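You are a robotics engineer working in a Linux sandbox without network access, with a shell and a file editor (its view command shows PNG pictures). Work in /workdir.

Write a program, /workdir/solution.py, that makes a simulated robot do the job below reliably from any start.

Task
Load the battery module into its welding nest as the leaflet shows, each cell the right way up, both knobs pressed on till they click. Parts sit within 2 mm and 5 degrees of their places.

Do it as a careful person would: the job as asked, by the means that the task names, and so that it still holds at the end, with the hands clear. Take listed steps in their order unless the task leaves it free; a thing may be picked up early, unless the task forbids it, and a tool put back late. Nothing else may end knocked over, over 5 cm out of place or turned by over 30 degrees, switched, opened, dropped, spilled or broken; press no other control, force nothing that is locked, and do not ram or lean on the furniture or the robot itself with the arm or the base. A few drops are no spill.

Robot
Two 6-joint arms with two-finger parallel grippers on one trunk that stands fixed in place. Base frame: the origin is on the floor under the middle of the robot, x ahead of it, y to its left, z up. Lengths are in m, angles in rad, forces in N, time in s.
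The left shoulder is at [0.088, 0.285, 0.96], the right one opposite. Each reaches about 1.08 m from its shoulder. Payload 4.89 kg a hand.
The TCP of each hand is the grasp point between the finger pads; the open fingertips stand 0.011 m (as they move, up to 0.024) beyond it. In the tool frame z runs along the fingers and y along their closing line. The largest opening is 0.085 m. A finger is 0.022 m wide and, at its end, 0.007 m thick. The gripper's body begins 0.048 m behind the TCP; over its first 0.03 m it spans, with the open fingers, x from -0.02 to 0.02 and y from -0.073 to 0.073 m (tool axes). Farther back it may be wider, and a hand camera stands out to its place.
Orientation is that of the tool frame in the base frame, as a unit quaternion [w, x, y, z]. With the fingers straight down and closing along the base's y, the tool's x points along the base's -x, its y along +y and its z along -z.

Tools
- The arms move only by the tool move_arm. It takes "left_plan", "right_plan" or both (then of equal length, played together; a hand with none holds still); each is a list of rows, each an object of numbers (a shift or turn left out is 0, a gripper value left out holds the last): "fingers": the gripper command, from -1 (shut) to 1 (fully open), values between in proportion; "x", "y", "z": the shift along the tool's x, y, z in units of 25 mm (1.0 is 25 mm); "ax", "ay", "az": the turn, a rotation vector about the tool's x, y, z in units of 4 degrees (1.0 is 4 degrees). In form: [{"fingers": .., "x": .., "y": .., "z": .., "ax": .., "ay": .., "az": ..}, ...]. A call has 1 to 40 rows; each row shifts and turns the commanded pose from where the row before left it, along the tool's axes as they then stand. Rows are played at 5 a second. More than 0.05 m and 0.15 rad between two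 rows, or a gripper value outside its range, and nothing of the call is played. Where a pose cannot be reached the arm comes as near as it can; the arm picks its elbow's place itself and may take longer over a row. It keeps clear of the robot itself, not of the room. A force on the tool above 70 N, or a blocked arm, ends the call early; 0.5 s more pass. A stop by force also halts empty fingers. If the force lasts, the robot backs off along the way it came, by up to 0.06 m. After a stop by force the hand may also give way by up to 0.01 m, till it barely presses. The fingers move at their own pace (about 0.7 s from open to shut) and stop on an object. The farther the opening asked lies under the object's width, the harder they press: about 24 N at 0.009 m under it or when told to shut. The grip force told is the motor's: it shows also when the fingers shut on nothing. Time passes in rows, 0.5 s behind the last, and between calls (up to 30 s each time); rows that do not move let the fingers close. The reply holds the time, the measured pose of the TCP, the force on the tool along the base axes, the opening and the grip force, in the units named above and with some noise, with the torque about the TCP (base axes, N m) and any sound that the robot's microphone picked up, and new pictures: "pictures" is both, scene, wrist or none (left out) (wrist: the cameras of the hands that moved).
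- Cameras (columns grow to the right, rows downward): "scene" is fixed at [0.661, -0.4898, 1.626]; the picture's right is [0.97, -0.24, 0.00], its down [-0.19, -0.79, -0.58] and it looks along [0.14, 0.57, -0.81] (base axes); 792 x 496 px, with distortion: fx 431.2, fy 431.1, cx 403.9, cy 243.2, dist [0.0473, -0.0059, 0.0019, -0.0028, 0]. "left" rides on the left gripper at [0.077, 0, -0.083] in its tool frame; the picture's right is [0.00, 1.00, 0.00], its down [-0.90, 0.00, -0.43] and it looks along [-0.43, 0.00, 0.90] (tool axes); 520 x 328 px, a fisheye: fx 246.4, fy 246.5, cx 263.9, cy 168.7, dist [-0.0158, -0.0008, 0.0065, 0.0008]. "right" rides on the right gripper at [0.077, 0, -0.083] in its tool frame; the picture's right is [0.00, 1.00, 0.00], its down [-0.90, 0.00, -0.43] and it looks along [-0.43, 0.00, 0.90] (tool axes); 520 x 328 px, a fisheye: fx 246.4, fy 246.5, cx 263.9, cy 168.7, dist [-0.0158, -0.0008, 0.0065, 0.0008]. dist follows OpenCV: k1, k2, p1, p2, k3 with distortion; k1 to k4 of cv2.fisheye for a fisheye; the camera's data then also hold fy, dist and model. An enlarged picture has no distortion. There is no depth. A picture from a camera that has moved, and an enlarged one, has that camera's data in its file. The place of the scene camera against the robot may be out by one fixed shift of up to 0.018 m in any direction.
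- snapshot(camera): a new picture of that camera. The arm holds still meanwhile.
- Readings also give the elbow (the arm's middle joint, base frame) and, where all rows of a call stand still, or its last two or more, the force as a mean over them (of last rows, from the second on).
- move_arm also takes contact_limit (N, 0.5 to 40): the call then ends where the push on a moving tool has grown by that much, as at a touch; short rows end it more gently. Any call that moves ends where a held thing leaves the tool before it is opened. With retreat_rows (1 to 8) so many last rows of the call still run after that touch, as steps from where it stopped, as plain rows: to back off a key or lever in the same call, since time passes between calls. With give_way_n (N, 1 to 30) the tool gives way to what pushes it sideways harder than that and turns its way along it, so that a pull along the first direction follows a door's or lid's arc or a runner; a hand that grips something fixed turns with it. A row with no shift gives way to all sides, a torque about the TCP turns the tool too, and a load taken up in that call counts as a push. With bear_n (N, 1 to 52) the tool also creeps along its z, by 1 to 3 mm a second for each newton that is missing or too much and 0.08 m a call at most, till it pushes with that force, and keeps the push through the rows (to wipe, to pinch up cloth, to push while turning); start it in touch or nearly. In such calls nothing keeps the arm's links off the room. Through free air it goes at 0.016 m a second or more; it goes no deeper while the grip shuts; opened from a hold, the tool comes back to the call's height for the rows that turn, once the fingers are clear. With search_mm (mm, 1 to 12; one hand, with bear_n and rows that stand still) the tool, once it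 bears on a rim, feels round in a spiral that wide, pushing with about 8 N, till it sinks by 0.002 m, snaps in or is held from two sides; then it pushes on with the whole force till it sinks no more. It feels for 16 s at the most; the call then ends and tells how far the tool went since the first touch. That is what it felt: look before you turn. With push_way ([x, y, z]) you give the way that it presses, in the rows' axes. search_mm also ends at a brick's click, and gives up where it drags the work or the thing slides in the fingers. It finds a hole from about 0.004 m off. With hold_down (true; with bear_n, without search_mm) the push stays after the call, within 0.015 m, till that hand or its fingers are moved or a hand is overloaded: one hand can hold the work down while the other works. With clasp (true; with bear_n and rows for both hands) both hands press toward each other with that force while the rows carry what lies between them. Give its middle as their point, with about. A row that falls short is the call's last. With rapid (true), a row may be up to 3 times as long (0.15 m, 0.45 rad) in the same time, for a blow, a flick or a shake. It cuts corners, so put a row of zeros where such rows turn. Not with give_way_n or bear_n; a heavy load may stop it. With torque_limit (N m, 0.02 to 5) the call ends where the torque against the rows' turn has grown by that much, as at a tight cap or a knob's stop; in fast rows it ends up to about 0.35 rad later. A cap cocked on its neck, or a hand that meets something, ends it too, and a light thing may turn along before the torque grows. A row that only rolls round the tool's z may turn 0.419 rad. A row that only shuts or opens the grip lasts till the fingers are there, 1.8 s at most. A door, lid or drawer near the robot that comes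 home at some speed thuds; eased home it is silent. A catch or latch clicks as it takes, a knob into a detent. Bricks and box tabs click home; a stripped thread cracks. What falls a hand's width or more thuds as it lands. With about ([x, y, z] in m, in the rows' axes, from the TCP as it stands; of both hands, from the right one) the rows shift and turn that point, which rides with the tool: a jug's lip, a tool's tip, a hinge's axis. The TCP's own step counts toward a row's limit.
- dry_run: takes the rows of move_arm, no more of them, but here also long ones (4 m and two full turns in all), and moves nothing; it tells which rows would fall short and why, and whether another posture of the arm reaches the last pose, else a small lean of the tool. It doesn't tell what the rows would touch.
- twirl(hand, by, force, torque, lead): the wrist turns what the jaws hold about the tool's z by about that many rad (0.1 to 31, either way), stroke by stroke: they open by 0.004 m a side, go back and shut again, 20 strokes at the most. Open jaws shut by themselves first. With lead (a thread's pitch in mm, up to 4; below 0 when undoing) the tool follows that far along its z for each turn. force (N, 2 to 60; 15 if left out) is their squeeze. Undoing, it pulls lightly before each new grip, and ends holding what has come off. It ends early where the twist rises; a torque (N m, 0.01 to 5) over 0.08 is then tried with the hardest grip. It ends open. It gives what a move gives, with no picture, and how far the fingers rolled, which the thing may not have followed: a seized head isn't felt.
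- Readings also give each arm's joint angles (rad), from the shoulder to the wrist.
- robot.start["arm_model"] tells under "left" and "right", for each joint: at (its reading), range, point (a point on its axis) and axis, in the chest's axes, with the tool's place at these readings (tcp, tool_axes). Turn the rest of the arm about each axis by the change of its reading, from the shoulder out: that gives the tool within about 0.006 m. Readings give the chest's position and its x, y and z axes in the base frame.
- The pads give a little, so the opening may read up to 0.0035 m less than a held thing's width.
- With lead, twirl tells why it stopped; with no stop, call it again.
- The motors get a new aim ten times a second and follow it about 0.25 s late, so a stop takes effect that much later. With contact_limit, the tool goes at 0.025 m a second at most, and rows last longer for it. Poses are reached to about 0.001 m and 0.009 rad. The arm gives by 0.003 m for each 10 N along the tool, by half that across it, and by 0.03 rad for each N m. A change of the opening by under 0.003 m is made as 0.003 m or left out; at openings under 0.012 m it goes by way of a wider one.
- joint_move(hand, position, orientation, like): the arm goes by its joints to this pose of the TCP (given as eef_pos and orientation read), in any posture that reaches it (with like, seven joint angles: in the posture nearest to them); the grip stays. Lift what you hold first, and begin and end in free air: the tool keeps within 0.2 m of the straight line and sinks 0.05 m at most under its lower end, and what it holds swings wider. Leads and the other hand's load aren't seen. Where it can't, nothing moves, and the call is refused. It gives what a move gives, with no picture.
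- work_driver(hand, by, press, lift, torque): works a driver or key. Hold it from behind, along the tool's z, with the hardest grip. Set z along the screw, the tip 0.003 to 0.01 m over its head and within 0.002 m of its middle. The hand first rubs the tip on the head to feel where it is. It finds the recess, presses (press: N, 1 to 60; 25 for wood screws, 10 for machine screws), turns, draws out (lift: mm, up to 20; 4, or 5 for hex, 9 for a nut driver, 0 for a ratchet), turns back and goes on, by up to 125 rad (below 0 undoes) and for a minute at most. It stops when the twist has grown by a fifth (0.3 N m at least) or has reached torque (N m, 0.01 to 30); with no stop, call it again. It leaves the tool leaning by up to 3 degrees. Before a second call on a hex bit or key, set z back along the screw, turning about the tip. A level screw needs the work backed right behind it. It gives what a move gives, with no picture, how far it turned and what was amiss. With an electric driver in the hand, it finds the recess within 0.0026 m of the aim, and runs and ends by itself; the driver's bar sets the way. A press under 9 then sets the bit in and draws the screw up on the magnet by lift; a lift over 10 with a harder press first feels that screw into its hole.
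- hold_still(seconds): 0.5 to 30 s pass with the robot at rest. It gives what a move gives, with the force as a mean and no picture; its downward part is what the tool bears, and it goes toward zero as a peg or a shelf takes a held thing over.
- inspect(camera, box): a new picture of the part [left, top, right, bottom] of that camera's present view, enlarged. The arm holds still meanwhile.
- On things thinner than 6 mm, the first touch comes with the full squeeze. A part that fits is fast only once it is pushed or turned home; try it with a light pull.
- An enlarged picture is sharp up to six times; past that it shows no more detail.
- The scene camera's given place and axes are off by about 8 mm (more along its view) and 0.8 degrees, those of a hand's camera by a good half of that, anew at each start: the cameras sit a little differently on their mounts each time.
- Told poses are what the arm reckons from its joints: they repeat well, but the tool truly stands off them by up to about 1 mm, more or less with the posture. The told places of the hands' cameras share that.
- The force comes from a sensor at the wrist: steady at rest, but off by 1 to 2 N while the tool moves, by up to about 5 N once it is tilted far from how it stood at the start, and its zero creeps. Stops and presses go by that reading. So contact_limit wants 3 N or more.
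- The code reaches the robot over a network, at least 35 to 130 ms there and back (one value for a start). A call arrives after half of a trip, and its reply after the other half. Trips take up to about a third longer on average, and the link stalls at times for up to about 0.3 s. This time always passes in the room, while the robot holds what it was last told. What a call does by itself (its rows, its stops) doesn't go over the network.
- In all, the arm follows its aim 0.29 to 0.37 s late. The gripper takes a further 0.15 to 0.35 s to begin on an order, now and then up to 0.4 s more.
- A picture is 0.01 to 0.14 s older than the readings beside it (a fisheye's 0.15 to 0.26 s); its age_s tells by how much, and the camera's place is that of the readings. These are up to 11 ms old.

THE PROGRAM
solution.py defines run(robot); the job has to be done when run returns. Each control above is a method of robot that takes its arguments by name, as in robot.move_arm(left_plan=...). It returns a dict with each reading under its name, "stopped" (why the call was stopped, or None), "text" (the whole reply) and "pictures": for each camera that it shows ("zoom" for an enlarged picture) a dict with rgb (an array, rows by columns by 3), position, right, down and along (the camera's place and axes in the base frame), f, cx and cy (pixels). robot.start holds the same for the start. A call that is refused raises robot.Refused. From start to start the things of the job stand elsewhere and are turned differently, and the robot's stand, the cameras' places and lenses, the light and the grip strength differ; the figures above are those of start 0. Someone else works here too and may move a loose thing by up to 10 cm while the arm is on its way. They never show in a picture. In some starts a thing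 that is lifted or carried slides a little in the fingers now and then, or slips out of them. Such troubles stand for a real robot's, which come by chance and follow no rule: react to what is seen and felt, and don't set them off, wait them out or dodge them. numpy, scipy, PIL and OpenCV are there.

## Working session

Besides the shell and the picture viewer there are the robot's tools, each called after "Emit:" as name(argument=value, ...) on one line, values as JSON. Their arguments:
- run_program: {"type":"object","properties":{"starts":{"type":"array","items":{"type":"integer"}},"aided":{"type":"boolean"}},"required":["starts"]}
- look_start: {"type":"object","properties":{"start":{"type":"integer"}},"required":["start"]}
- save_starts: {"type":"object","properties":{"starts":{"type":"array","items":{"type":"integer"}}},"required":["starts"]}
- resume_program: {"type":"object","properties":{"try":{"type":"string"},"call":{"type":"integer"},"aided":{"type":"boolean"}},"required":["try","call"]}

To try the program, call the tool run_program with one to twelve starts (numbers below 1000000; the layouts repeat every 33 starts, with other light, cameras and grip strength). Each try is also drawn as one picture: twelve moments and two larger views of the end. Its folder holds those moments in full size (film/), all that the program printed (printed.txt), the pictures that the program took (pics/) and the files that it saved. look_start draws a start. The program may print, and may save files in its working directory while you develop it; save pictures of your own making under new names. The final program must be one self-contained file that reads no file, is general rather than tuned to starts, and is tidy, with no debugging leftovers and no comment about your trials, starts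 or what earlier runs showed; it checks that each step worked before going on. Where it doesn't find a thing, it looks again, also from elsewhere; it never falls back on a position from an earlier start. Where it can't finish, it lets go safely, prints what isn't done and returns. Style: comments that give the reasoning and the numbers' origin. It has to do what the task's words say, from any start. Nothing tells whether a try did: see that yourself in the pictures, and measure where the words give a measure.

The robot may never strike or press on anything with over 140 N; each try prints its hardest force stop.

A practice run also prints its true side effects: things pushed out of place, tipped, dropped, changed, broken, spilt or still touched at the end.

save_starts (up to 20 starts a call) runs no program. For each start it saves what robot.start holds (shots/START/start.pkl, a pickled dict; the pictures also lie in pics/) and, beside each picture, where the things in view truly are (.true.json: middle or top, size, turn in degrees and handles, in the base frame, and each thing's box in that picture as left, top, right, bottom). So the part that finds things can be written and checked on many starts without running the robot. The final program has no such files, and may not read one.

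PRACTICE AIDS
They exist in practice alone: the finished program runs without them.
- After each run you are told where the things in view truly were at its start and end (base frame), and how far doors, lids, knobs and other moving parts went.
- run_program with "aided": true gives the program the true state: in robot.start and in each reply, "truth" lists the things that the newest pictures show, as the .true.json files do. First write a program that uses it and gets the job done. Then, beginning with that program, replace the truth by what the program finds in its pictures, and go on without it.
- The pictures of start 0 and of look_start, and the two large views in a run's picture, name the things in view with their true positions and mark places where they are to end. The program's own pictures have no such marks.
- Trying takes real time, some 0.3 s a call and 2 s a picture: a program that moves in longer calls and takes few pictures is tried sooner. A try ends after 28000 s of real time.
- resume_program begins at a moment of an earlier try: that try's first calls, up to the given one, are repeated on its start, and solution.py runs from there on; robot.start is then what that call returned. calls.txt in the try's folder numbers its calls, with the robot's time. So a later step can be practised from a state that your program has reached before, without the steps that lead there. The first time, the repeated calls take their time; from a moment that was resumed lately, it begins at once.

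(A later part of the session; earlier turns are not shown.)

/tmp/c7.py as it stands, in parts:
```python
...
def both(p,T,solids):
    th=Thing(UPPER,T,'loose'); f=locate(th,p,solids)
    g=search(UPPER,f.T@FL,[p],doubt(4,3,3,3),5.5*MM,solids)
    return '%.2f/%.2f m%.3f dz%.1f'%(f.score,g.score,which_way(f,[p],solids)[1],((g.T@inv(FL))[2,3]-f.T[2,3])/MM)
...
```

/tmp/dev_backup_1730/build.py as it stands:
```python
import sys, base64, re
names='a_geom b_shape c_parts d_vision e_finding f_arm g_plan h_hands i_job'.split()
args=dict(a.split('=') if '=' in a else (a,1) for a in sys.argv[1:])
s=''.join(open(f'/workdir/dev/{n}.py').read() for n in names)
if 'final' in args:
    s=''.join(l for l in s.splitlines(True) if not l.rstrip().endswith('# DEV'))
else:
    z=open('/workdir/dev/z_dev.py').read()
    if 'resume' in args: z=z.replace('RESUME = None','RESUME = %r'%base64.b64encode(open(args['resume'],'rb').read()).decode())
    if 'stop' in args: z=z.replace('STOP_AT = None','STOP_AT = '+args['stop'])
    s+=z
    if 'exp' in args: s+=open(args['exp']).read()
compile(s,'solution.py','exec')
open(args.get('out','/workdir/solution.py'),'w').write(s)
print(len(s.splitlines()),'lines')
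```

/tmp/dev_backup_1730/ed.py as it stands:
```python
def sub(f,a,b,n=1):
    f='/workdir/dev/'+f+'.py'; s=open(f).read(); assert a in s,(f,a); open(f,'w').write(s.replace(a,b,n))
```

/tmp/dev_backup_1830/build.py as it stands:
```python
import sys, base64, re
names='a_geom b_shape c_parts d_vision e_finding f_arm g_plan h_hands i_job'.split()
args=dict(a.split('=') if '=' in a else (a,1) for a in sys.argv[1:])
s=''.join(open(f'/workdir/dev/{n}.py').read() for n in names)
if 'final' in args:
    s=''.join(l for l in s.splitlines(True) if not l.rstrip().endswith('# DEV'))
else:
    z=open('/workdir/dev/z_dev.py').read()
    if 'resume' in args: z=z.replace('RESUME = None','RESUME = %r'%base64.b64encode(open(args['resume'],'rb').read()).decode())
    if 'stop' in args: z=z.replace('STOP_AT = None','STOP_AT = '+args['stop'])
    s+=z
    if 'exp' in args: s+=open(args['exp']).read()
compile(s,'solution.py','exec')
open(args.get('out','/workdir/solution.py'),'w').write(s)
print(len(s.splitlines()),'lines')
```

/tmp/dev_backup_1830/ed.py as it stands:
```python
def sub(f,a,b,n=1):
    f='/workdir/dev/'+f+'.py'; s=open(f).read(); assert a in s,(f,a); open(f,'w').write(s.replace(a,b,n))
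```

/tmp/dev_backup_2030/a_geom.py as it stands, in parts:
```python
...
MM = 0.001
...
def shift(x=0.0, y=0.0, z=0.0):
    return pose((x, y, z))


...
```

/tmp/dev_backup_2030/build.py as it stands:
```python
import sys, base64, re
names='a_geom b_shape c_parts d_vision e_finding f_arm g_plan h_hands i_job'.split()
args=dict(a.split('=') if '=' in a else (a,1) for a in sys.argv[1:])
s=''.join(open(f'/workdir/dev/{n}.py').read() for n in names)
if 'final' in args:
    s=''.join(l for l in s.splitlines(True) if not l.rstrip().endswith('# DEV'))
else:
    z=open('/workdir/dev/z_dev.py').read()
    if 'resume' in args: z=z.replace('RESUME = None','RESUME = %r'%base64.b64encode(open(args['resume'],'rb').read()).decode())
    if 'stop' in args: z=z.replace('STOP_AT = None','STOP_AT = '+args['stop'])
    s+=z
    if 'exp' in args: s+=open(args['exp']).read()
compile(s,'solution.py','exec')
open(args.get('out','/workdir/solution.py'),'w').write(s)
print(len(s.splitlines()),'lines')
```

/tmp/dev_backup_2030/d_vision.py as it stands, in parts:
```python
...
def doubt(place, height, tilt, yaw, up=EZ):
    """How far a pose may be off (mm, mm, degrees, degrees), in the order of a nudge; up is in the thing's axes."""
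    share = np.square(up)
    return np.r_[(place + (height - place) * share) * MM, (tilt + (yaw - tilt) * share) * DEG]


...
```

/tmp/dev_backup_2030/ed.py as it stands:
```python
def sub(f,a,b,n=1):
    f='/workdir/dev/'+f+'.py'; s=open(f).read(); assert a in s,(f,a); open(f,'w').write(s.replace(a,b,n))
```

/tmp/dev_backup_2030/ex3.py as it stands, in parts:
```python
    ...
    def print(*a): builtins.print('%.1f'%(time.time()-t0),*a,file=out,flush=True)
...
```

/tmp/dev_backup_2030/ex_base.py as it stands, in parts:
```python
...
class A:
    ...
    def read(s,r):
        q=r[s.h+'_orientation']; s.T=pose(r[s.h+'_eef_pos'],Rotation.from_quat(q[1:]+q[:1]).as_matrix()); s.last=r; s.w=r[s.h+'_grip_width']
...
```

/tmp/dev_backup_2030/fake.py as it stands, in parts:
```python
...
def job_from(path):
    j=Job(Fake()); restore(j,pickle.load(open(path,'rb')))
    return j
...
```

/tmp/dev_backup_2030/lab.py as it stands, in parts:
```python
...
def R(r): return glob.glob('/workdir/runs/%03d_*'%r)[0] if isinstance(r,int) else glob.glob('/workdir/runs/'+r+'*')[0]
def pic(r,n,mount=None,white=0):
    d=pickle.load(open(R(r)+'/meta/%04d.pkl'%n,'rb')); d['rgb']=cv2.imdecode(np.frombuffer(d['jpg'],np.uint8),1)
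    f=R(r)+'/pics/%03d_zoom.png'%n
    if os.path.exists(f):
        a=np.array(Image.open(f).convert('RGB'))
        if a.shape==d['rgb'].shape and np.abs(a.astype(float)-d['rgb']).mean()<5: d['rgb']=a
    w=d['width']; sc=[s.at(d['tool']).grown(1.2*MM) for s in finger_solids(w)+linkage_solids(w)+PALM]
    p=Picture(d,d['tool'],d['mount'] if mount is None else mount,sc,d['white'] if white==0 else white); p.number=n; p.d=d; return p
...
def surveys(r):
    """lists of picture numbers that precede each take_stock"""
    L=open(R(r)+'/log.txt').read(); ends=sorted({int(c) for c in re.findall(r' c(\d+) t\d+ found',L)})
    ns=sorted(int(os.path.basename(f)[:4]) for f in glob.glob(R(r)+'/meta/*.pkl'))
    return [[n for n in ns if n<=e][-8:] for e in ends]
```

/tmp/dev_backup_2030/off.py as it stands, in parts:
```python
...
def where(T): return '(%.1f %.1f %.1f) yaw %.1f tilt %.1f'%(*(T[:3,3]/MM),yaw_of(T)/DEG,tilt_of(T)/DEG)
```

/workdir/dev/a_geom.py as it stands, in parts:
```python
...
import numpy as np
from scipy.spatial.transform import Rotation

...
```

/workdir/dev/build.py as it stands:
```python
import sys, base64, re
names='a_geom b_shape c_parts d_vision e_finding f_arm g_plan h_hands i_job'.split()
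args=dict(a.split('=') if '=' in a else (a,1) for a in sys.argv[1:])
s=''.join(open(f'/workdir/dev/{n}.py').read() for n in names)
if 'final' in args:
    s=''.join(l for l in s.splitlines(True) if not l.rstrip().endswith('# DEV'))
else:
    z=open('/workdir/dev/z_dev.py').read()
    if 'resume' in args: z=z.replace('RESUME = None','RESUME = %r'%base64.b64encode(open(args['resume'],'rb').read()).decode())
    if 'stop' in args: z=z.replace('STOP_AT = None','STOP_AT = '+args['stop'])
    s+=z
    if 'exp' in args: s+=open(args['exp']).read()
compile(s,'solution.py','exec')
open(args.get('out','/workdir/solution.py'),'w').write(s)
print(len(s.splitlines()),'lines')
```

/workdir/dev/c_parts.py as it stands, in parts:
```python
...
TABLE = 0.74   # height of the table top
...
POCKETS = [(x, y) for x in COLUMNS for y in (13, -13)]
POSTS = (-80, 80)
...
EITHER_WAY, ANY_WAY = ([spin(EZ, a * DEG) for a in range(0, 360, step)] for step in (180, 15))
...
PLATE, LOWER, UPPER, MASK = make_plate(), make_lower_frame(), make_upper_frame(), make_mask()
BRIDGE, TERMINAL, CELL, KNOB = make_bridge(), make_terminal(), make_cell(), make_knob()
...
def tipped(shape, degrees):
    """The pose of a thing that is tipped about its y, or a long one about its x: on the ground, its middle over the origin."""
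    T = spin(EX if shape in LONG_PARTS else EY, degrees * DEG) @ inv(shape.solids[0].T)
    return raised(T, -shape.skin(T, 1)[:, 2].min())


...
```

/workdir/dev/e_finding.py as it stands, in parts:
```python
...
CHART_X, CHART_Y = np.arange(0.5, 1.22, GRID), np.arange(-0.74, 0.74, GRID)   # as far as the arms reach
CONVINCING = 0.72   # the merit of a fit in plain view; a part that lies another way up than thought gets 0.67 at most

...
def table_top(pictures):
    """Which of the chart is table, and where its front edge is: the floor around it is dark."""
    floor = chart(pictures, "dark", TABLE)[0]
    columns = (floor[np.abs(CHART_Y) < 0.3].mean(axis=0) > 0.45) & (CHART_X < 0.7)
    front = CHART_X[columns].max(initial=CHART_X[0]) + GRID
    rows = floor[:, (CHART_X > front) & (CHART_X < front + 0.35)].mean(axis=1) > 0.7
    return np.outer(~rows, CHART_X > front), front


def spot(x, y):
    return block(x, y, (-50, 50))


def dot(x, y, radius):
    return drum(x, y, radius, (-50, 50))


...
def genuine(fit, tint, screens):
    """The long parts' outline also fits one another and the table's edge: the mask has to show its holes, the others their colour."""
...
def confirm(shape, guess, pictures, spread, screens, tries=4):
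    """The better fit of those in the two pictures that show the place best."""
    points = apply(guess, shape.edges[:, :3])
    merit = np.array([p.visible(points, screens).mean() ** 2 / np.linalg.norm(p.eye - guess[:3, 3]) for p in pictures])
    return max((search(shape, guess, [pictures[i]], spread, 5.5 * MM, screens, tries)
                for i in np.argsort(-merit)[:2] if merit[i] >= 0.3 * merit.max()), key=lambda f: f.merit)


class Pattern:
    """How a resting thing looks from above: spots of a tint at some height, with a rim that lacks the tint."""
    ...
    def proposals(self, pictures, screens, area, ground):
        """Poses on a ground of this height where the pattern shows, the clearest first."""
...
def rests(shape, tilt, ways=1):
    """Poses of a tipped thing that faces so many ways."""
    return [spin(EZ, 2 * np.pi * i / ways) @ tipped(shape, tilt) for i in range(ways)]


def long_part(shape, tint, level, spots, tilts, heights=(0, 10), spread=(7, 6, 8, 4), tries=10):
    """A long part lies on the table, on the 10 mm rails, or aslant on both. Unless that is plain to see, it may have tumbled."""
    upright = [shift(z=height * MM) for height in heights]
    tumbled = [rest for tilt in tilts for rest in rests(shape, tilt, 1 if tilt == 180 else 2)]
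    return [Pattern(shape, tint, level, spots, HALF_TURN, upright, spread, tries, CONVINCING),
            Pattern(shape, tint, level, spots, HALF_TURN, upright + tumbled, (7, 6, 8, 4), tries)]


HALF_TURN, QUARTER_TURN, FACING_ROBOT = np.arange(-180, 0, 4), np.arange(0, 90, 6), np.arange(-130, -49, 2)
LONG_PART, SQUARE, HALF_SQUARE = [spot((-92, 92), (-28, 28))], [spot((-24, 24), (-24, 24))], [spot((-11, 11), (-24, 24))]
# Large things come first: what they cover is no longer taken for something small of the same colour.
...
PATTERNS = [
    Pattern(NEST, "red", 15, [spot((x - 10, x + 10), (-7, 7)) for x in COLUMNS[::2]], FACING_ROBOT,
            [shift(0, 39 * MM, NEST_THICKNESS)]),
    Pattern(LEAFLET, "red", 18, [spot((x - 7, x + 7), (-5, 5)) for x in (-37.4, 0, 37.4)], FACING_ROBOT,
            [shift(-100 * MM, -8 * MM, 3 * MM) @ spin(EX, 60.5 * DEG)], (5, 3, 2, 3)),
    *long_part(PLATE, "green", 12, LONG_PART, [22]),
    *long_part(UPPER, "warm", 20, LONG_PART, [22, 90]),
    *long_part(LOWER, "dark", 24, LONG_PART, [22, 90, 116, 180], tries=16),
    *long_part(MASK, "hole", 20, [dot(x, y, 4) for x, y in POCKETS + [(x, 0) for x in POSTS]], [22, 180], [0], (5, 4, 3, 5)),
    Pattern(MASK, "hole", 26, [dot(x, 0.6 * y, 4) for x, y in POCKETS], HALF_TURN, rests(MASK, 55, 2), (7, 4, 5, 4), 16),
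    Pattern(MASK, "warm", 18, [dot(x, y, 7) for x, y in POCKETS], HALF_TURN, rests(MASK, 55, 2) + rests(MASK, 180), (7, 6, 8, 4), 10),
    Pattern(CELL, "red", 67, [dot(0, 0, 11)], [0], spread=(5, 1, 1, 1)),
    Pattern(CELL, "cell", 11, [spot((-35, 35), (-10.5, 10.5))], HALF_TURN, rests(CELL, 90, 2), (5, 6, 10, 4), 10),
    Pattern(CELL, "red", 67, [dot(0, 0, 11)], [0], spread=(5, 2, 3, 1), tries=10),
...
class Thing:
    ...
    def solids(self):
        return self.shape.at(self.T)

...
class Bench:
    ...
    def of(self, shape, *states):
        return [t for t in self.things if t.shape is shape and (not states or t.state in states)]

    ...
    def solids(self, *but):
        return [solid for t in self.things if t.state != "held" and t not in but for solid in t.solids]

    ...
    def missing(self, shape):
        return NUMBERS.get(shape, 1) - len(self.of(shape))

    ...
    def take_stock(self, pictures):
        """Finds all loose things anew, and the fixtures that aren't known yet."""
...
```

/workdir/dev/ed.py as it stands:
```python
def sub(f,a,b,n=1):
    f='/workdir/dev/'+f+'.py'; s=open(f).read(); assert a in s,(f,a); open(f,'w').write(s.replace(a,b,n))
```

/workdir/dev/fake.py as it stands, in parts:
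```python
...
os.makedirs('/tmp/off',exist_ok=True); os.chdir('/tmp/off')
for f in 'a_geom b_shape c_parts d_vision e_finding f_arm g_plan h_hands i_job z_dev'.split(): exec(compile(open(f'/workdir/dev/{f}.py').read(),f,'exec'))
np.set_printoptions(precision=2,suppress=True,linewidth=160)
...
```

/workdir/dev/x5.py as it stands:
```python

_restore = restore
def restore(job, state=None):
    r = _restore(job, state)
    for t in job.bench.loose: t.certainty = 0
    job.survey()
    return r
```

```bash
cd /workdir; export OPENBLAS_NUM_THREADS=1; python3 - <<'E'
exec(open('dev/ed.py').read())
sub('a_geom','from scipy.spatial','from scipy.ndimage import binary_opening\nfrom scipy.spatial')
sub('e_finding','''    rows = floor[:, (CHART_X > front) & (CHART_X < front + 0.35)].mean(axis=1) > 0.7
    return np.outer(~rows, CHART_X > front), front
''','''    rows = floor[:, (CHART_X > front) & (CHART_X < front + 0.35)].mean(axis=1) > 0.75
    beside = binary_opening(rows, np.ones(10))   # a streak under 20 mm is a black part in line with a shadow
    return np.outer(~beside, CHART_X > front), front
''')
sub('e_finding','CONVINCING = 0.72 ','CONVINCING = 0.7 ')
s=open('dev/e_finding.py').read()
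a=s.index('def long_part('); b=s.index('HALF_TURN, QUARTER_TURN')
s=s[:a]+'''def long_part(shape, tint, level, spots, tilts, *others, heights=(0, 10), spread=(7, 6, 8, 4), tries=10):
    """A long part lies on the table, on the 10 mm rails, or aslant on both. Unless that is plain to see, it may have tumbled."""
    upright = [shift(z=height * MM) for height in heights]
    tumbled = [rest for tilt in tilts for rest in rests(shape, tilt, 1 if tilt == 180 else 2)]
    return [Pattern(shape, tint, level, spots, HALF_TURN, upright, spread, tries, CONVINCING),
            Pattern(shape, tint, level, spots, HALF_TURN, tumbled, (7, 6, 8, 4), tries, CONVINCING),
            *(Pattern(shape, *other, HALF_TURN, poses, (7, 4, 6, 4), 16, CONVINCING) for *other, poses in others),
            Pattern(shape, tint, level, spots, HALF_TURN, upright + tumbled[:2], (7, 6, 8, 4), tries)]


'''+s[b:]
a=s.index('    *long_part(PLATE'); b=s.index('    Pattern(CELL, "red", 67, [dot(0, 0, 11)], [0], spread=(5, 1, 1, 1))')
s=s[:a]+'''    *long_part(PLATE, "green", 12, LONG_PART, [22]),
    *long_part(UPPER, "warm", 20, LONG_PART, [22], ("warm", 48, LONG_SIDE, rests(UPPER, 90, 2))),
    *long_part(LOWER, "dark", 24, LONG_PART, [22, 116, 180], ("dark", 48, LONG_SIDE, rests(LOWER, 90, 2)), tries=16),
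    *long_part(MASK, "hole", 20, [dot(x, y, 4) for x, y in POCKETS + [(x, 0) for x in POSTS]], [22, 180],
               ("hole", 26, [dot(x, 0.6 * y, 4) for x, y in POCKETS], rests(MASK, 55, 2)),
               ("warm", 18, [dot(x, y, 7) for x, y in POCKETS], rests(MASK, 55, 2) + rests(MASK, 180)),
               heights=[0], spread=(5, 4, 3, 5)),
'''+s[b:]
s=s.replace('''LONG_PART, SQUARE, HALF_SQUARE = [spot((-92, 92), (-28, 28))], [spot((-24, 24), (-24, 24))], [spot((-11, 11), (-24, 24))]''',
'''LONG_PART, LONG_SIDE, SQUARE, HALF_SQUARE = ([spot((-x, x), (-y, y))] for x, y in ((92, 28), (92, 10), (24, 24), (11, 24)))''')
open('dev/e_finding.py','w').write(s)
E
cat > /tmp/c11.py <<'E'
exec(open('/workdir/dev/lab.py').read())
note=lambda *a:None
cases=[('034_start97',0,surveys('034_start97')),('029_start90',-1,[[130,132,134,136,139,141,143,145],[148,150,152,154,157,159,161,163]]),
 ('032_start97',-1,[[111,113,115,117,120,122,124,126],[129,131,133,135,138,140,142,144]]),('029_start92',-1,[[128,130,132,134,137,139,141,143],[146,148,150,152,155,157,159,161]]),('028_start93',-1,[[473,475,477,479,482,484,486,488],[491,493,495,497,499,501,504,506],[508,510,513,515,517,519,522,524]])]
for r,k,rounds in cases[int(sys.argv[1])::2]:
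  for ns in rounds:
    j=job_from(sorted(glob.glob(R(r)+'/meta/*.state'))[k]); b=j.bench
    t0=time.time()
    ps=[pic(r,n) for n in ns]; b.take_stock(ps)
    for s in (UPPER,LOWER,MASK):
        for t in b.of(s,'loose'): 
            f=confirm(s,t.T,ps,t.spread,b.solids(t),0)
            print(r,s.name[:7],where(t.T),'%.2f %.2f sure %.2f'%(f.score,f.merit,t.certainty))
    print('   missing',{p.shape.name for p in PATTERNS if b.missing(p.shape)},'%.0fs'%(time.time()-t0),flush=True)
E
(python3 /tmp/c11.py 0 > /tmp/s1.txt 2>&1 & python3 /tmp/c11.py 1 > /tmp/s2.txt 2>&1; wait); cat /tmp/s1.txt /tmp/s2.txt
```

```text
034_start97 upper c (714.6 -41.2 741.6) yaw -89.6 tilt 1.0 0.93 0.93 sure 0.18
034_start97 welding (635.9 -40.4 739.9) yaw -90.0 tilt 0.0 0.99 0.99 sure inf
   missing {'lower cell frame'} 156s
034_start97 upper c (714.6 -41.2 741.6) yaw -89.6 tilt 1.0 0.85 0.80 sure 0.18
034_start97 lower c (736.4 387.8 780.3) yaw 180.0 tilt 108.1 0.73 0.73 sure inf
034_start97 welding (636.0 -40.4 740.0) yaw -90.0 tilt 0.0 0.98 0.98 sure inf
   missing set() 26s
034_start97 upper c (714.6 -41.2 741.6) yaw -89.6 tilt 1.0 0.89 0.84 sure 0.18
034_start97 lower c (735.0 361.2 749.8) yaw -175.6 tilt 4.9 0.76 0.75 sure inf
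034_start97 welding (635.6 -40.1 740.0) yaw -90.0 tilt 0.0 1.00 0.99 sure inf
   missing set() 10s
034_start97 upper c (714.6 -41.2 741.6) yaw -89.6 tilt 1.0 0.92 0.92 sure 0.18
034_start97 lower c (734.1 360.8 748.3) yaw -175.2 tilt 5.1 0.88 0.74 sure inf
034_start97 welding (636.5 -40.0 739.9) yaw -90.1 tilt 0.0 0.99 0.99 sure inf
   missing set() 10s
034_start97 upper c (714.6 -41.2 741.6) yaw -89.6 tilt 1.0 0.85 0.80 sure 0.18
034_start97 lower c (734.4 361.1 748.0) yaw -175.2 tilt 4.8 0.84 0.82 sure inf
034_start97 welding (637.0 -40.2 740.0) yaw -90.0 tilt 0.0 0.98 0.98 sure inf
   missing set() 11s
032_start97 upper c (714.5 -40.9 740.1) yaw -89.6 tilt 0.0 0.93 0.93 sure 0.09
032_start97 lower c (736.9 389.6 776.4) yaw 179.8 tilt 100.9 0.73 0.73 sure inf
032_start97 welding (635.9 -40.3 739.9) yaw -90.1 tilt 0.0 0.99 0.99 sure inf
   missing set() 21s
032_start97 upper c (714.7 -41.2 740.1) yaw -89.5 tilt 0.0 0.85 0.80 sure 0.12
032_start97 lower c (736.4 387.9 780.3) yaw 180.0 tilt 108.2 0.74 0.74 sure inf
032_start97 welding (636.1 -40.3 740.0) yaw -90.1 tilt 0.0 0.98 0.98 sure inf
   missing set() 22s
028_start93 welding (743.9 149.2 756.0) yaw -100.5 tilt 55.3 0.76 0.76 sure inf
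   missing set() 7s
   missing {'welding mask'} 33s
028_start93 welding (743.5 149.7 755.3) yaw -100.7 tilt 55.2 0.79 0.79 sure inf
   missing set() 6s
029_start90 upper c (710.4 357.2 740.0) yaw 44.2 tilt 0.0 0.75 0.70 sure 0.01
029_start90 lower c (632.0 -281.7 795.1) yaw -90.1 tilt 178.5 0.88 0.80 sure inf
029_start90 welding (712.7 142.7 761.4) yaw -90.2 tilt 178.0 0.77 0.77 sure inf
   missing set() 112s
029_start90 upper c (711.3 361.0 739.8) yaw 44.3 tilt 4.4 0.77 0.71 sure 0.00
029_start90 lower c (634.5 -280.5 795.9) yaw -90.3 tilt 178.9 0.78 0.74 sure inf
029_start90 welding (712.9 142.4 761.4) yaw -90.1 tilt 179.1 0.94 0.94 sure inf
   missing set() 49s
029_start92 upper c (696.8 316.8 740.0) yaw -134.5 tilt 0.0 0.67 0.63 sure 0.00
029_start92 lower c (896.3 399.0 798.7) yaw -45.3 tilt 179.1 0.79 0.75 sure inf
029_start92 welding (693.6 159.0 759.9) yaw -135.3 tilt 178.0 0.80 0.80 sure inf
   missing set() 32s
029_start92 upper c (695.2 320.1 744.3) yaw 45.5 tilt 4.0 0.81 0.76 sure 0.01
029_start92 lower c (896.6 398.9 798.1) yaw -45.2 tilt 179.6 0.77 0.74 sure inf
029_start92 welding (694.2 158.3 761.5) yaw -135.4 tilt 178.9 0.79 0.79 sure inf
   missing set() 32s
```

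```bash
cd /workdir; export OPENBLAS_NUM_THREADS=1; python3 - <<'E'
exec(open('dev/ed.py').read())
sub('e_finding','''            Pattern(shape, tint, level, spots, HALF_TURN, tumbled, (7, 6, 8, 4), tries, CONVINCING),
            *(Pattern(shape, *other, HALF_TURN, poses, (7, 4, 6, 4), 16, CONVINCING) for *other, poses in others),
''','''            *(Pattern(shape, *other, HALF_TURN, poses, (7, 4, 6, 4), 16, CONVINCING) for *other, poses in others),
            Pattern(shape, tint, level, spots, HALF_TURN, tumbled, (7, 6, 8, 4), tries, CONVINCING),
''')
E
cat > /tmp/c9.py <<'E'
exec(open('/workdir/dev/lab.py').read())
note=lambda *a:None
r='034_start97'
for r,ns in ((r,surveys(r)[0]),(r,surveys(r)[1]),('032_start97',[111,113,115,117,120,122,124,126])):
    ps=[pic(r,n) for n in ns]
    j=job_from(sorted(glob.glob(R(r)+'/meta/*.state'))[0]); b=j.bench
    table,_=table_top(ps)
    known=[s for t in b.things if t.state=='fixed' for s in t.solids]
    pat=[p for p in PATTERNS if p.shape is LOWER][1]
    print(ns)
    for g in itertools.islice(pat.proposals(ps,known,table,TABLE),4):
        fs=[confirm(LOWER,g@rest,ps,doubt(*pat.spread,rest[2,:3]),known,pat.tries) for rest in pat.rests]
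        f=max(fs,key=lambda f:f.merit)
        print(where(g),'|',' '.join('%.2f'%f.merit for f in fs),'|',where(f.T),f.count and genuine(f,'dark',known),flush=True)
E
python3 /tmp/c9.py
```

```text
[147, 149, 151, 153, 156, 158, 160, 162]
(678.0 -630.0 740.0) yaw -180.0 tilt 0.0 | 0.19 0.63 | (708.4 -628.5 768.5) yaw 0.0 tilt 69.0 True
(732.0 -630.0 740.0) yaw -180.0 tilt 0.0 | 0.19 0.60 | (815.5 -629.2 767.0) yaw 0.0 tilt 69.1 True
(674.0 -32.0 740.0) yaw -88.0 tilt 0.0 | 0.59 0.57 | (687.1 -62.4 768.8) yaw -89.4 tilt 86.8 True
(786.0 -630.0 740.0) yaw -180.0 tilt 0.0 | 0.19 0.20 | (784.8 -620.6 767.5) yaw -0.2 tilt 89.7 True
[169, 171, 173, 175, 178, 180, 182, 184]
(672.0 -24.0 740.0) yaw -88.0 tilt 0.0 | 0.56 0.65 | (664.9 -46.9 767.8) yaw 90.1 tilt 91.8 False
(590.0 -292.0 740.0) yaw -88.0 tilt 0.0 | 0.35 0.37 | (571.3 -293.8 768.0) yaw 89.9 tilt 102.6 True
(590.0 -212.0 740.0) yaw -92.0 tilt 0.0 | 0.43 0.38 | (591.1 -161.5 767.7) yaw -89.9 tilt 77.2 True
(592.0 -160.0 740.0) yaw -92.0 tilt 0.0 | 0.44 0.33 | (591.4 -132.7 769.1) yaw -90.3 tilt 77.2 True
[111, 113, 115, 117, 120, 122, 124, 126]
(740.0 -630.0 740.0) yaw -180.0 tilt 0.0 | 0.18 0.60 | (791.5 -629.8 766.1) yaw -0.3 tilt 69.3 True
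(680.0 -630.0 740.0) yaw -180.0 tilt 0.0 | 0.19 0.63 | (737.0 -628.1 769.3) yaw 0.4 tilt 69.1 True
(798.0 -630.0 740.0) yaw -180.0 tilt 0.0 | 0.18 0.64 | (698.2 -627.4 770.8) yaw -0.3 tilt 69.0 True
(594.0 -422.0 740.0) yaw -92.0 tilt 0.0 | 0.47 0.09 | (594.2 -456.5 768.0) yaw -89.5 tilt 73.6 True
```

```bash
cd /workdir; export OPENBLAS_NUM_THREADS=1; python3 - <<'E'
exec(open('dev/ed.py').read())
sub('e_finding','''[22, 116, 180], ("dark", 48, LONG_SIDE, rests(LOWER, 90, 2)), tries=16),
''','''[22, 116, 180],   # on its side, its sleeves draw the dark patch 10 mm their way
               ("dark", 24, LONG_PART, [turned @ shift(y=0.01) @ tipped(LOWER, 90) for turned in EITHER_WAY]), tries=16),
''')
E
python3 /tmp/c9.py
```

```text
[147, 149, 151, 153, 156, 158, 160, 162]
(738.0 414.0 740.0) yaw -180.0 tilt 0.0 | 0.84 0.25 | (736.2 390.8 766.5) yaw 179.8 tilt 90.0 True
(676.0 414.0 740.0) yaw -8.0 tilt 0.0 | 0.11 0.55 | (743.9 390.6 764.7) yaw 179.5 tilt 89.8 True
(792.0 412.0 740.0) yaw -172.0 tilt 0.0 | 0.83 0.17 | (736.0 390.7 765.7) yaw 179.9 tilt 89.9 True
(684.0 -36.0 740.0) yaw -88.0 tilt 0.0 | 0.40 0.64 | (666.9 -38.7 767.5) yaw 90.5 tilt 93.1 True
[169, 171, 173, 175, 178, 180, 182, 184]
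(738.0 408.0 740.0) yaw -180.0 tilt 0.0 | 0.72 0.26 | (734.2 391.1 767.8) yaw 179.7 tilt 89.8 True
(792.0 406.0 740.0) yaw -176.0 tilt 0.0 | 0.71 0.58 | (734.2 391.0 768.0) yaw 179.7 tilt 89.8 True
(676.0 408.0 740.0) yaw -180.0 tilt 0.0 | 0.71 0.57 | (734.2 391.2 767.7) yaw 179.6 tilt 89.8 True
(684.0 -30.0 740.0) yaw -92.0 tilt 0.0 | 0.36 0.60 | (666.1 -29.5 768.0) yaw 90.1 tilt 89.5 False
[111, 113, 115, 117, 120, 122, 124, 126]
(738.0 406.0 740.0) yaw -180.0 tilt 0.0 | 0.86 0.48 | (737.1 390.3 767.1) yaw 179.8 tilt 89.9 True
(676.0 412.0 740.0) yaw -8.0 tilt 0.0 | 0.43 0.56 | (744.7 390.0 764.8) yaw 179.5 tilt 89.7 True
(792.0 408.0 740.0) yaw -172.0 tilt 0.0 | 0.83 0.20 | (736.8 390.2 766.0) yaw 180.0 tilt 89.7 True
(684.0 -36.0 740.0) yaw -92.0 tilt 0.0 | 0.46 0.63 | (666.4 -41.7 768.5) yaw 89.9 tilt 94.6 True
```

```bash
cd /workdir; python3 dev/build.py resume=runs/029_start90/meta/0163.state exp=dev/x5.py; tail -2 runs/029_start90/calls.txt
```

```text
2436 lines
162 366.4 s move_arm
163 366.5 s inspect
```

Emit:
resume_program(try="029_start90", call=163)

```text
start 90: the program ran to its end; ended at 1753 s after 596 calls; force stops 0; side effects: none; picture: runs/035_start90/film.png
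truly, at the start (base frame, m): insulating plate middle [0.735, -0.31, 0.752], turned -90.0 degrees; lower cell frame middle [0.903, -0.269, 0.779], turned -98.0 degrees; upper cell frame middle [0.639, -0.336, 0.748], turned 96.0 degrees; battery cell middle [0.828, 0.339, 0.775], turned -90.0 degrees; battery cell middle [1.008, 0.207, 0.775], turned 5.0 degrees; battery cell middle [0.828, 0.287, 0.775], turned -90.0 degrees; battery cell middle [0.882, 0.287, 0.775], turned -90.0 degrees; battery cell middle [0.828, 0.235, 0.775], turned -90.0 degrees; battery cell middle [0.882, 0.235, 0.775], turned -90.0 degrees; battery cell middle [0.828, 0.183, 0.775], turned -90.0 degrees; battery cell middle [0.882, 0.183, 0.775], turned -90.0 degrees; battery cell middle [0.806, 0.081, 0.775], turned -81.0 degrees; battery cell middle [0.882, 0.131, 0.775], turned -90.0 degrees; bridge bus bar middle [0.651, -0.029, 0.746], turned -84.0 degrees; bridge bus bar middle [0.93, -0.027, 0.746], turned -15.0 degrees; terminal bus bar middle [0.952, -0.177, 0.746], turned -170.0 degrees
truly, at the end (base frame, m): insulating plate middle [0.835, -0.04, 0.757], turned -90.0 degrees; lower cell frame middle [0.835, -0.04, 0.788], turned 90.0 degrees; upper cell frame middle [0.835, -0.04, 0.825], turned -90.0 degrees; battery cell middle [0.848, -0.014, 0.794], turned 120.0 degrees; battery cell middle [0.822, -0.092, 0.794], turned -28.0 degrees; battery cell middle [0.848, -0.066, 0.794], turned -13.0 degrees; battery cell middle [0.822, -0.014, 0.794], turned -10.0 degrees; battery cell middle [0.822, 0.012, 0.794], turned -45.0 degrees; battery cell middle [0.822, -0.04, 0.794], turned -156.0 degrees; battery cell middle [0.848, -0.092, 0.794], turned -60.0 degrees; battery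 cell middle [0.822, -0.066, 0.794], turned -89.0 degrees; battery cell middle [0.848, 0.012, 0.794], turned -76.0 degrees; bridge bus bar middle [0.835, 0.0, 0.835], turned -90.0 degrees; bridge bus bar middle [0.835, -0.053, 0.835], turned -90.0 degrees; terminal bus bar middle [0.835, -0.093, 0.835], turned -89.0 degrees; welding mask middle [0.835, -0.04, 0.841], turned 90.0 degrees
Trying again: the lower cell frame doesn't show in the left hand
Trying again: the lower cell frame is no longer where it was
Trying again: the battery cell slipped out of the fingers
Trying again: the knob is no longer where it was
The module is loaded and both knobs have clicked.
```

```bash
cd /workdir; grep -av "^ *[0-9]* c[0-9]* t[0-9]*    " runs/035_start90/log.txt | grep -av "battery\|cell [0-9]\|found \(bridge\|term\|knob\)\|fit stack\|height" | cut -c1-190 | head -90
```

```text
 204 c181 t392 found insulating plate (734.3 -310.6 750.5) yaw -90.2 tilt 1.1 score 0.99 merit 0.99 sure inf
 207 c181 t392 found upper cell frame (729.7 375.9 742.6) yaw -135.6 tilt 4.4 score 0.75 merit 0.75 sure 0.03
 258 c181 t392 found lower cell frame (631.2 -281.3 795.6) yaw -90.2 tilt 178.8 score 0.89 merit 0.81 sure inf
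 273 c181 t392 found welding mask (712.2 142.7 760.8) yaw -90.2 tilt 178.6 score 0.85 merit 0.85 sure inf
 277 c181 t392 === checkpoint insulating plate
 293 c181 t392 fetch bridge bus bar (928.5 -25.5 740.0) yaw 165.2 tilt 0.0 right G(-0 8 29) pitch -25 heading -105 open 18 gap 0.0 cost 1.00+1.59
 308 c184 t429 fit sight bridge bus bar score 1.00 merit 1.00 n 99 moved [-1.4 1.0 -0.4 | 0.09 -0.04 -0.35] err [0.1 0.3 0.4 | 0.27 0.28 0.31] (929.5 -26.7 739.6) yaw 164.9 tilt 0.1 pics [18
 313 c187 t438 set down (634.0 -99.8 740.0) yaw 89.7 tilt 0.0 right G(-0 8 29) pitch -25 heading 180 open 18 gap 0.0 cost 1.00+0.46
 317 c189 t443 loose load [0.1 -0.4 0.1 | 0.32 -0.00 -0.16] 0.98 firm 0.98
 317 c189 t443 fit load bridge bus bar score 1.00 merit 0.71 n 67 moved [0.1 -0.2 0.1 | 0.10 -0.00 -0.11] err [0.1 0.3 0.2 | 0.39 0.43 0.34] (634.0 -99.4 826.2) yaw 89.9 tilt 0.1 pics [189]
 324 c193 t452 fit sight bridge bus bar score 1.00 merit 1.00 n 99 moved [0.1 -0.2 -0.4 | 0.09 -0.01 -0.38] err [0.1 0.3 0.5 | 0.28 0.29 0.33] (634.2 -99.7 739.6) yaw 89.4 tilt 0.1 pics [193
 324 c193 t452 === checkpoint insulating plate
 329 c195 t458 fetch insulating plate (734.3 -310.6 750.5) yaw -90.2 tilt 1.1 right G(8 0 22) pitch 9 heading 90 open 68 gap 0.0 cost 0.84+0.37
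 331 c197 t461 fit sight insulating plate score 1.00 merit 1.00 n 161 moved [-0.8 0.4 -0.6 | -0.08 1.17 0.01] err [0.2 0.1 0.5 | 1.33 0.40 0.10] (734.7 -309.8 749.8) yaw -90.2 tilt 0.1 pics 
 336 c200 t470 put insulating plate right G(7 0 21) pitch 10 heading 90 open 68 gap 2.0 cost 0.00+1.69
 340 c202 t473 fit load insulating plate score 1.00 merit 0.77 n 95 moved [-0.2 0.1 -1.0 | 0.01 -0.42 0.17] err [0.2 0.1 0.5 | 0.59 0.52 0.13] (835.0 -40.0 877.2) yaw 89.8 tilt 0.4 pics [202
 346 c208 t482 fit load insulating plate score 1.00 merit 0.77 n 95 moved [-0.1 -0.0 0.0 | -0.00 -0.05 -0.01] err [0.2 0.1 0.5 | 0.59 0.52 0.13] (835.1 -40.2 855.4) yaw 89.7 tilt 0.3 pics [2
 357 c216 t497 fit seated insulating plate score 0.88 merit 0.86 n 153 moved [-0.3 0.2 -0.4 | 0.05 0.01 0.01] err [0.3 0.1 0.6 | 1.16 0.51 0.10] (834.6 -39.7 754.1) yaw -90.2 tilt 0.1 pics [
 357 c216 t497 === checkpoint lower cell frame
 359 c218 t499 fetch lower cell frame (631.2 -281.3 795.6) yaw -90.2 tilt 178.8 left G(36 -0 -2) pitch -11 heading 90 open 68 gap 0.0 cost 0.16+0.56
 365 c221 t509 fit sight lower cell frame score 0.69 merit 0.66 n 320 moved [-1.1 -3.9 -2.3 | -0.60 -0.93 -0.12] err [0.2 0.1 0.4 | 0.71 0.22 0.09] (635.1 -280.2 798.0) yaw -90.1 tilt 179.7 
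 381 c227 t529 fit offer lower cell frame score 0.42 merit 0.38 n 303 moved [5.0 -1.2 -2.9 | -1.51 2.45 -0.30] err [0.4 0.3 0.5 | 1.06 0.57 0.13] (728.1 107.9 922.9) yaw -39.4 tilt 75.4 pics
 381 c227 t529 MISHAP the lower cell frame doesn't show in the left hand
 382 c227 t529 set down (734.0 -219.8 798.0) yaw 179.7 tilt 180.0 left G(37 -0 -2) pitch -10 heading 180 open 68 gap 0.0 cost 0.00+1.18
 394 c230 t542 fit load lower cell frame score 0.67 merit 0.48 n 180 moved [-6.5 0.2 -3.0 | -0.04 -1.75 -0.02] err [0.3 0.2 0.3 | 0.38 0.30 0.20] (742.6 -219.2 889.1) yaw -180.0 tilt 178.2 p
 402 c234 t553 fit sight lower cell frame score 0.62 merit 0.59 n 320 moved [-0.0 0.2 0.2 | -0.01 0.05 0.01] err [0.2 0.1 0.3 | 0.26 0.17 0.10] (734.0 -219.7 797.8) yaw 179.7 tilt 180.0 pics
 420 c252 t579 found upper cell frame (711.3 360.3 739.6) yaw -135.6 tilt 4.8 score 0.78 merit 0.73 sure 0.01
 461 c252 t579 found lower cell frame (731.0 -222.2 793.9) yaw 179.6 tilt 179.5 score 0.84 merit 0.81 sure inf
 478 c252 t579 found welding mask (713.1 141.6 761.4) yaw -90.1 tilt 179.2 score 0.92 merit 0.92 sure inf
 482 c252 t579 === checkpoint lower cell frame
 511 c254 t612 fetch lower cell frame (731.0 -222.2 793.9) yaw 179.6 tilt 179.5 right G(34 -0 -1) pitch 0 heading 180 open 68 gap 0.0 cost 0.00+0.31
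 516 c257 t621 fit sight lower cell frame score 0.43 merit 0.41 n 316 moved [-2.7 1.4 -0.2 | -0.00 0.03 -0.06] err [0.3 0.1 0.6 | 0.30 0.27 0.14] (733.7 -220.7 794.1) yaw 179.7 tilt 179.5 pi
 516 c257 t621 MISHAP the lower cell frame is no longer where it was
 531 c274 t642 found upper cell frame (712.1 358.4 745.0) yaw 44.5 tilt 1.7 score 0.83 merit 0.78 sure 0.02
 597 c274 t642 found welding mask (712.6 143.2 760.5) yaw -90.3 tilt 179.2 score 0.74 merit 0.74 sure inf
 676 c277 t680 fit seated lower cell frame score 0.19 merit 0.19 n 318 moved [-0.0 -0.5 -2.7 | 0.14 -0.04 -0.15] err [0.9 0.6 2.7 | 0.91 1.17 0.34] (834.1 -40.0 755.7) yaw -90.4 tilt 0.1 pic
 678 c279 t683 fit seated lower cell frame score 0.18 merit 0.17 n 302 moved [0.7 -0.3 -1.7 | -0.05 0.55 0.00] err [0.4 0.4 2.3 | 0.76 0.91 0.35] (834.3 -40.8 756.7) yaw -90.2 tilt 0.5 pics 
 696 c296 t707 found upper cell frame (711.1 357.1 739.7) yaw -135.6 tilt 3.0 score 0.79 merit 0.74 sure 0.01
 765 c296 t707 found welding mask (713.0 143.0 760.7) yaw -90.1 tilt 178.5 score 0.80 merit 0.80 sure inf
 804 c296 t707 found lower cell frame (732.2 -220.5 797.4) yaw 179.7 tilt 178.5 score 0.79 merit 0.76 sure inf
 804 c296 t707 === checkpoint lower cell frame
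 831 c298 t741 fetch lower cell frame (732.2 -220.5 797.4) yaw 179.7 tilt 178.5 right G(34 -0 -1) pitch 1 heading 180 open 68 gap 0.0 cost 0.00+0.30
 835 c301 t749 fit sight lower cell frame score 0.59 merit 0.56 n 314 moved [-0.3 -0.3 0.1 | 0.01 -1.57 0.19] err [0.4 0.1 0.7 | 1.01 0.30 0.11] (732.4 -220.8 797.3) yaw 179.6 tilt 179.9 pic
 853 c307 t771 fit offer lower cell frame score 0.52 merit 0.47 n 292 moved [2.6 -1.8 1.9 | 0.23 -1.88 -0.51] err [0.2 0.2 0.4 | 0.53 0.40 0.12] (724.9 -106.2 977.8) yaw 29.3 tilt 73.6 pics 
 862 c311 t780 put lower cell frame left G(8 0 25) pitch 10 heading -90 open 68 gap 0.0 cost 0.00+1.68
 875 c314 t793 fit load lower cell frame score 0.65 merit 0.48 n 206 moved [0.1 0.0 -0.0 | -0.01 0.10 -0.16] err [0.2 0.2 0.3 | 0.36 0.39 0.14] (834.8 -38.5 878.9) yaw -90.1 tilt 0.3 pics [3
 887 c323 t806 fit load lower cell frame score 0.66 merit 0.49 n 206 moved [-0.0 -0.0 -0.1 | -0.04 -0.12 -0.00] err [0.2 0.1 0.3 | 0.33 0.33 0.14] (835.4 -38.6 855.9) yaw -90.1 tilt 0.3 pics
 902 c331 t823 fit seated lower cell frame score 0.87 merit 0.82 n 317 moved [-0.3 0.2 0.1 | 0.24 0.10 -0.03] err [0.2 0.2 0.4 | 0.56 0.39 0.10] (835.3 -38.3 759.3) yaw -90.1 tilt 0.3 pics [
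1165 c491 t1174 found upper cell frame (711.3 361.1 740.0) yaw 44.3 tilt 4.7 score 0.75 merit 0.71 sure 0.01
1180 c491 t1174 found welding mask (712.9 142.5 761.0) yaw -90.2 tilt 179.1 score 0.92 merit 0.92 sure inf
1289 c545 t1312 === checkpoint upper cell frame
1293 c547 t1316 fit side upper cell frame score 0.80 merit 0.70 n 234 moved [-0.9 0.1 1.9 | 0.02 0.55 0.06] err [0.3 0.2 0.5 | 0.74 0.33 0.14] (711.2 357.5 741.8) yaw 44.5 tilt 0.6 pics [547
1293 c547 t1316 certainty 0.021462291
1297 c549 t1323 fit side upper cell frame score 0.78 merit 0.72 n 280 moved [-3.2 -0.2 -0.9 | -0.62 1.20 0.05] err [0.4 0.2 0.5 | 1.04 0.35 0.11] (713.4 359.9 740.8) yaw -135.4 tilt 0.9 pics
1297 c549 t1323 certainty 0.07309783
1301 c551 t1329 fit side upper cell frame score 0.68 merit 0.64 n 241 moved [-3.3 -0.3 0.6 | 2.78 1.12 -0.32] err [0.3 0.3 0.5 | 0.57 0.42 0.18] (711.3 357.4 741.4) yaw 44.3 tilt 3.5 pics [5
1301 c551 t1329 certainty 0.060938653
1305 c553 t1334 fit side upper cell frame score 0.68 merit 0.64 n 240 moved [-2.7 -0.6 -0.6 | -0.12 1.23 0.55] err [0.3 0.3 0.5 | 0.61 0.37 0.17] (712.7 359.6 740.8) yaw -135.3 tilt 3.7 pics
1305 c553 t1334 certainty 0.047439367
1308 c555 t1337 fit side upper cell frame score 0.72 merit 0.67 n 240 moved [0.4 -0.1 -0.0 | -5.50 -0.19 -0.57] err [0.3 0.3 0.5 | 0.63 0.39 0.16] (713.1 359.8 740.7) yaw 44.2 tilt 2.1 pics 
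1308 c555 t1337 certainty 0.058002748
1308 c555 t1337 === checkpoint upper cell frame
1316 c557 t1349 fit side upper cell frame score 1.00 merit 0.76 n 144 moved [-1.2 0.9 -4.2 | 1.60 -0.71 -0.35] err [0.3 0.1 0.5 | 1.13 0.24 0.10] (712.3 358.6 756.9) yaw 44.5 tilt 179.6 pics
1316 c557 t1349 certainty inf
1322 c560 t1358 fetch upper cell frame (712.3 358.6 756.9) yaw 44.5 tilt 179.6 left G(34 -0 -7) pitch 0 heading 45 open 68 gap 0.0 cost 0.00+0.25
1326 c563 t1367 fit sight upper cell frame score 0.90 merit 0.66 n 144 moved [-1.5 0.1 0.1 | -0.00 -0.04 0.01] err [0.2 0.1 0.4 | 0.30 0.27 0.10] (711.3 357.5 756.8) yaw 44.5 tilt 179.6 pics
1345 c570 t1391 fit offer upper cell frame score 0.85 merit 0.75 n 239 moved [0.1 0.9 1.0 | 0.55 -0.24 -0.18] err [0.2 0.2 0.3 | 0.81 0.17 0.13] (717.9 -95.5 931.3) yaw -108.4 tilt 105.1 pic
1354 c574 t1399 set down (634.0 120.2 740.0) yaw -90.3 tilt 0.0 right G(3 0 22) pitch -10 heading -90 open 68 gap 0.0 cost 0.00+0.61
1365 c577 t1411 fit load upper cell frame score 0.81 merit 0.66 n 193 moved [0.2 -0.1 0.2 | 0.04 -0.19 -0.02] err [0.1 0.1 0.2 | 0.49 0.22 0.12] (634.2 120.3 829.2) yaw -90.5 tilt 0.2 pics [
1374 c581 t1421 fit sight upper cell frame score 0.96 merit 0.84 n 239 moved [0.7 -0.2 -0.4 | -0.00 -0.06 0.30] err [0.1 0.1 0.3 | 0.29 0.21 0.12] (633.8 119.5 739.6) yaw -90.0 tilt 0.1 pics
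1374 c581 t1421 === checkpoint upper cell frame
1379 c584 t1429 fit side upper cell frame score 0.89 merit 0.78 n 240 moved [-1.5 0.6 0.4 | -0.02 0.07 0.16] err [0.3 0.1 0.4 | 0.28 0.17 0.11] (634.3 120.9 740.1) yaw -89.8 tilt 0.0 pics [5
1379 c584 t1429 certainty 0.17198187
1379 c584 t1429 === checkpoint upper cell frame
1384 c587 t1437 fetch upper cell frame (634.3 120.9 740.1) yaw -89.8 tilt 0.0 right G(2 0 22) pitch -10 heading -90 open 68 gap 0.0 cost 0.16+0.46
1386 c589 t1440 fit sight upper cell frame score 0.95 merit 0.84 n 238 moved [1.5 -0.2 -0.5 | -0.00 -0.06 -0.12] err [0.1 0.1 0.3 | 0.29 0.21 0.12] (634.1 119.4 739.6) yaw -89.9 tilt 0.1 pic
1393 c592 t1450 put upper cell frame right G(3 0 22) pitch -10 heading -90 open 68 gap 0.0 cost 0.00+0.17
1397 c594 t1453 fit load upper cell frame score 0.80 merit 0.65 n 193 moved [-0.1 0.1 -0.2 | -0.02 0.17 -0.12] err [0.1 0.2 0.2 | 0.50 0.21 0.14] (834.3 -39.9 879.0) yaw -90.5 tilt 0.3 pics 
1407 c600 t1461 fit load upper cell frame score 0.82 merit 0.67 n 194 moved [-0.0 0.0 0.0 | -0.02 -0.04 -0.03] err [0.1 0.2 0.2 | 0.50 0.22 0.14] (834.6 -40.0 855.1) yaw -90.5 tilt 0.3 pics 
1422 c605 t1471 fit seated upper cell frame score 0.81 merit 0.70 n 234 moved [0.1 -0.4 -0.7 | -0.03 -0.06 -0.01] err [0.2 0.2 0.3 | 0.86 0.24 0.14] (834.5 -39.9 816.1) yaw -90.3 tilt 0.1 pi
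1422 c605 t1471 which way True 0.18007381
1422 c605 t1471 === checkpoint terminal bus bar
1422 c605 t1471 fetch terminal bus bar (951.6 -176.9 740.0) yaw -169.7 tilt 0.0 right G(12 0 30) pitch -15 heading -170 open 36 gap 0.0 cost 0.86+0.27
1425 c607 t1474 fit sight terminal bus bar score 1.00 merit 1.00 n 66 moved [-1.2 -0.5 -0.2 | -0.00 -0.05 -0.22] err [0.4 0.2 0.6 | 0.30 0.29 0.62] (952.7 -176.3 739.8) yaw -169.9 tilt 0.0 p
1431 c610 t1483 put terminal bus bar right G(11 0 30) pitch -15 heading -90 open 36 gap 1.5 cost 0.00+0.90
1458 c625 t1505 fit seated terminal bus bar score 1.00 merit 0.81 n 43 moved [0.2 0.2 -0.3 | 0.28 0.42 0.41] err [0.6 0.2 0.8 | 1.03 0.71 0.82] (834.6 -91.9 828.3) yaw -89.8 tilt 0.5 pics [6
1458 c625 t1505 === checkpoint left bridge bus bar
1458 c625 t1505 fetch bridge bus bar (650.2 -29.3 740.0) yaw 95.5 tilt 0.0 right G(-0 3 29) pitch -10 heading -174 open 18 gap 0.0 cost 0.16+0.46
1461 c627 t1508 fit sight bridge bus bar score 1.00 merit 1.00 n 94 moved [0.1 -1.0 -0.3 | 0.07 -0.02 0.04] err [0.1 0.3 0.5 | 0.28 0.28 0.32] (651.2 -29.1 739.6) yaw 95.6 tilt 0.1 pics [627
1468 c630 t1517 put left bridge bus bar right G(-0 4 30) pitch -10 heading 180 open 18 gap 1.5 cost 0.00+0.32
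```

```bash
cd /workdir; rm -rf /tmp/dev_backup_2200; cp -r dev /tmp/dev_backup_2200
python3 dev/build.py
```

```text
2429 lines
```

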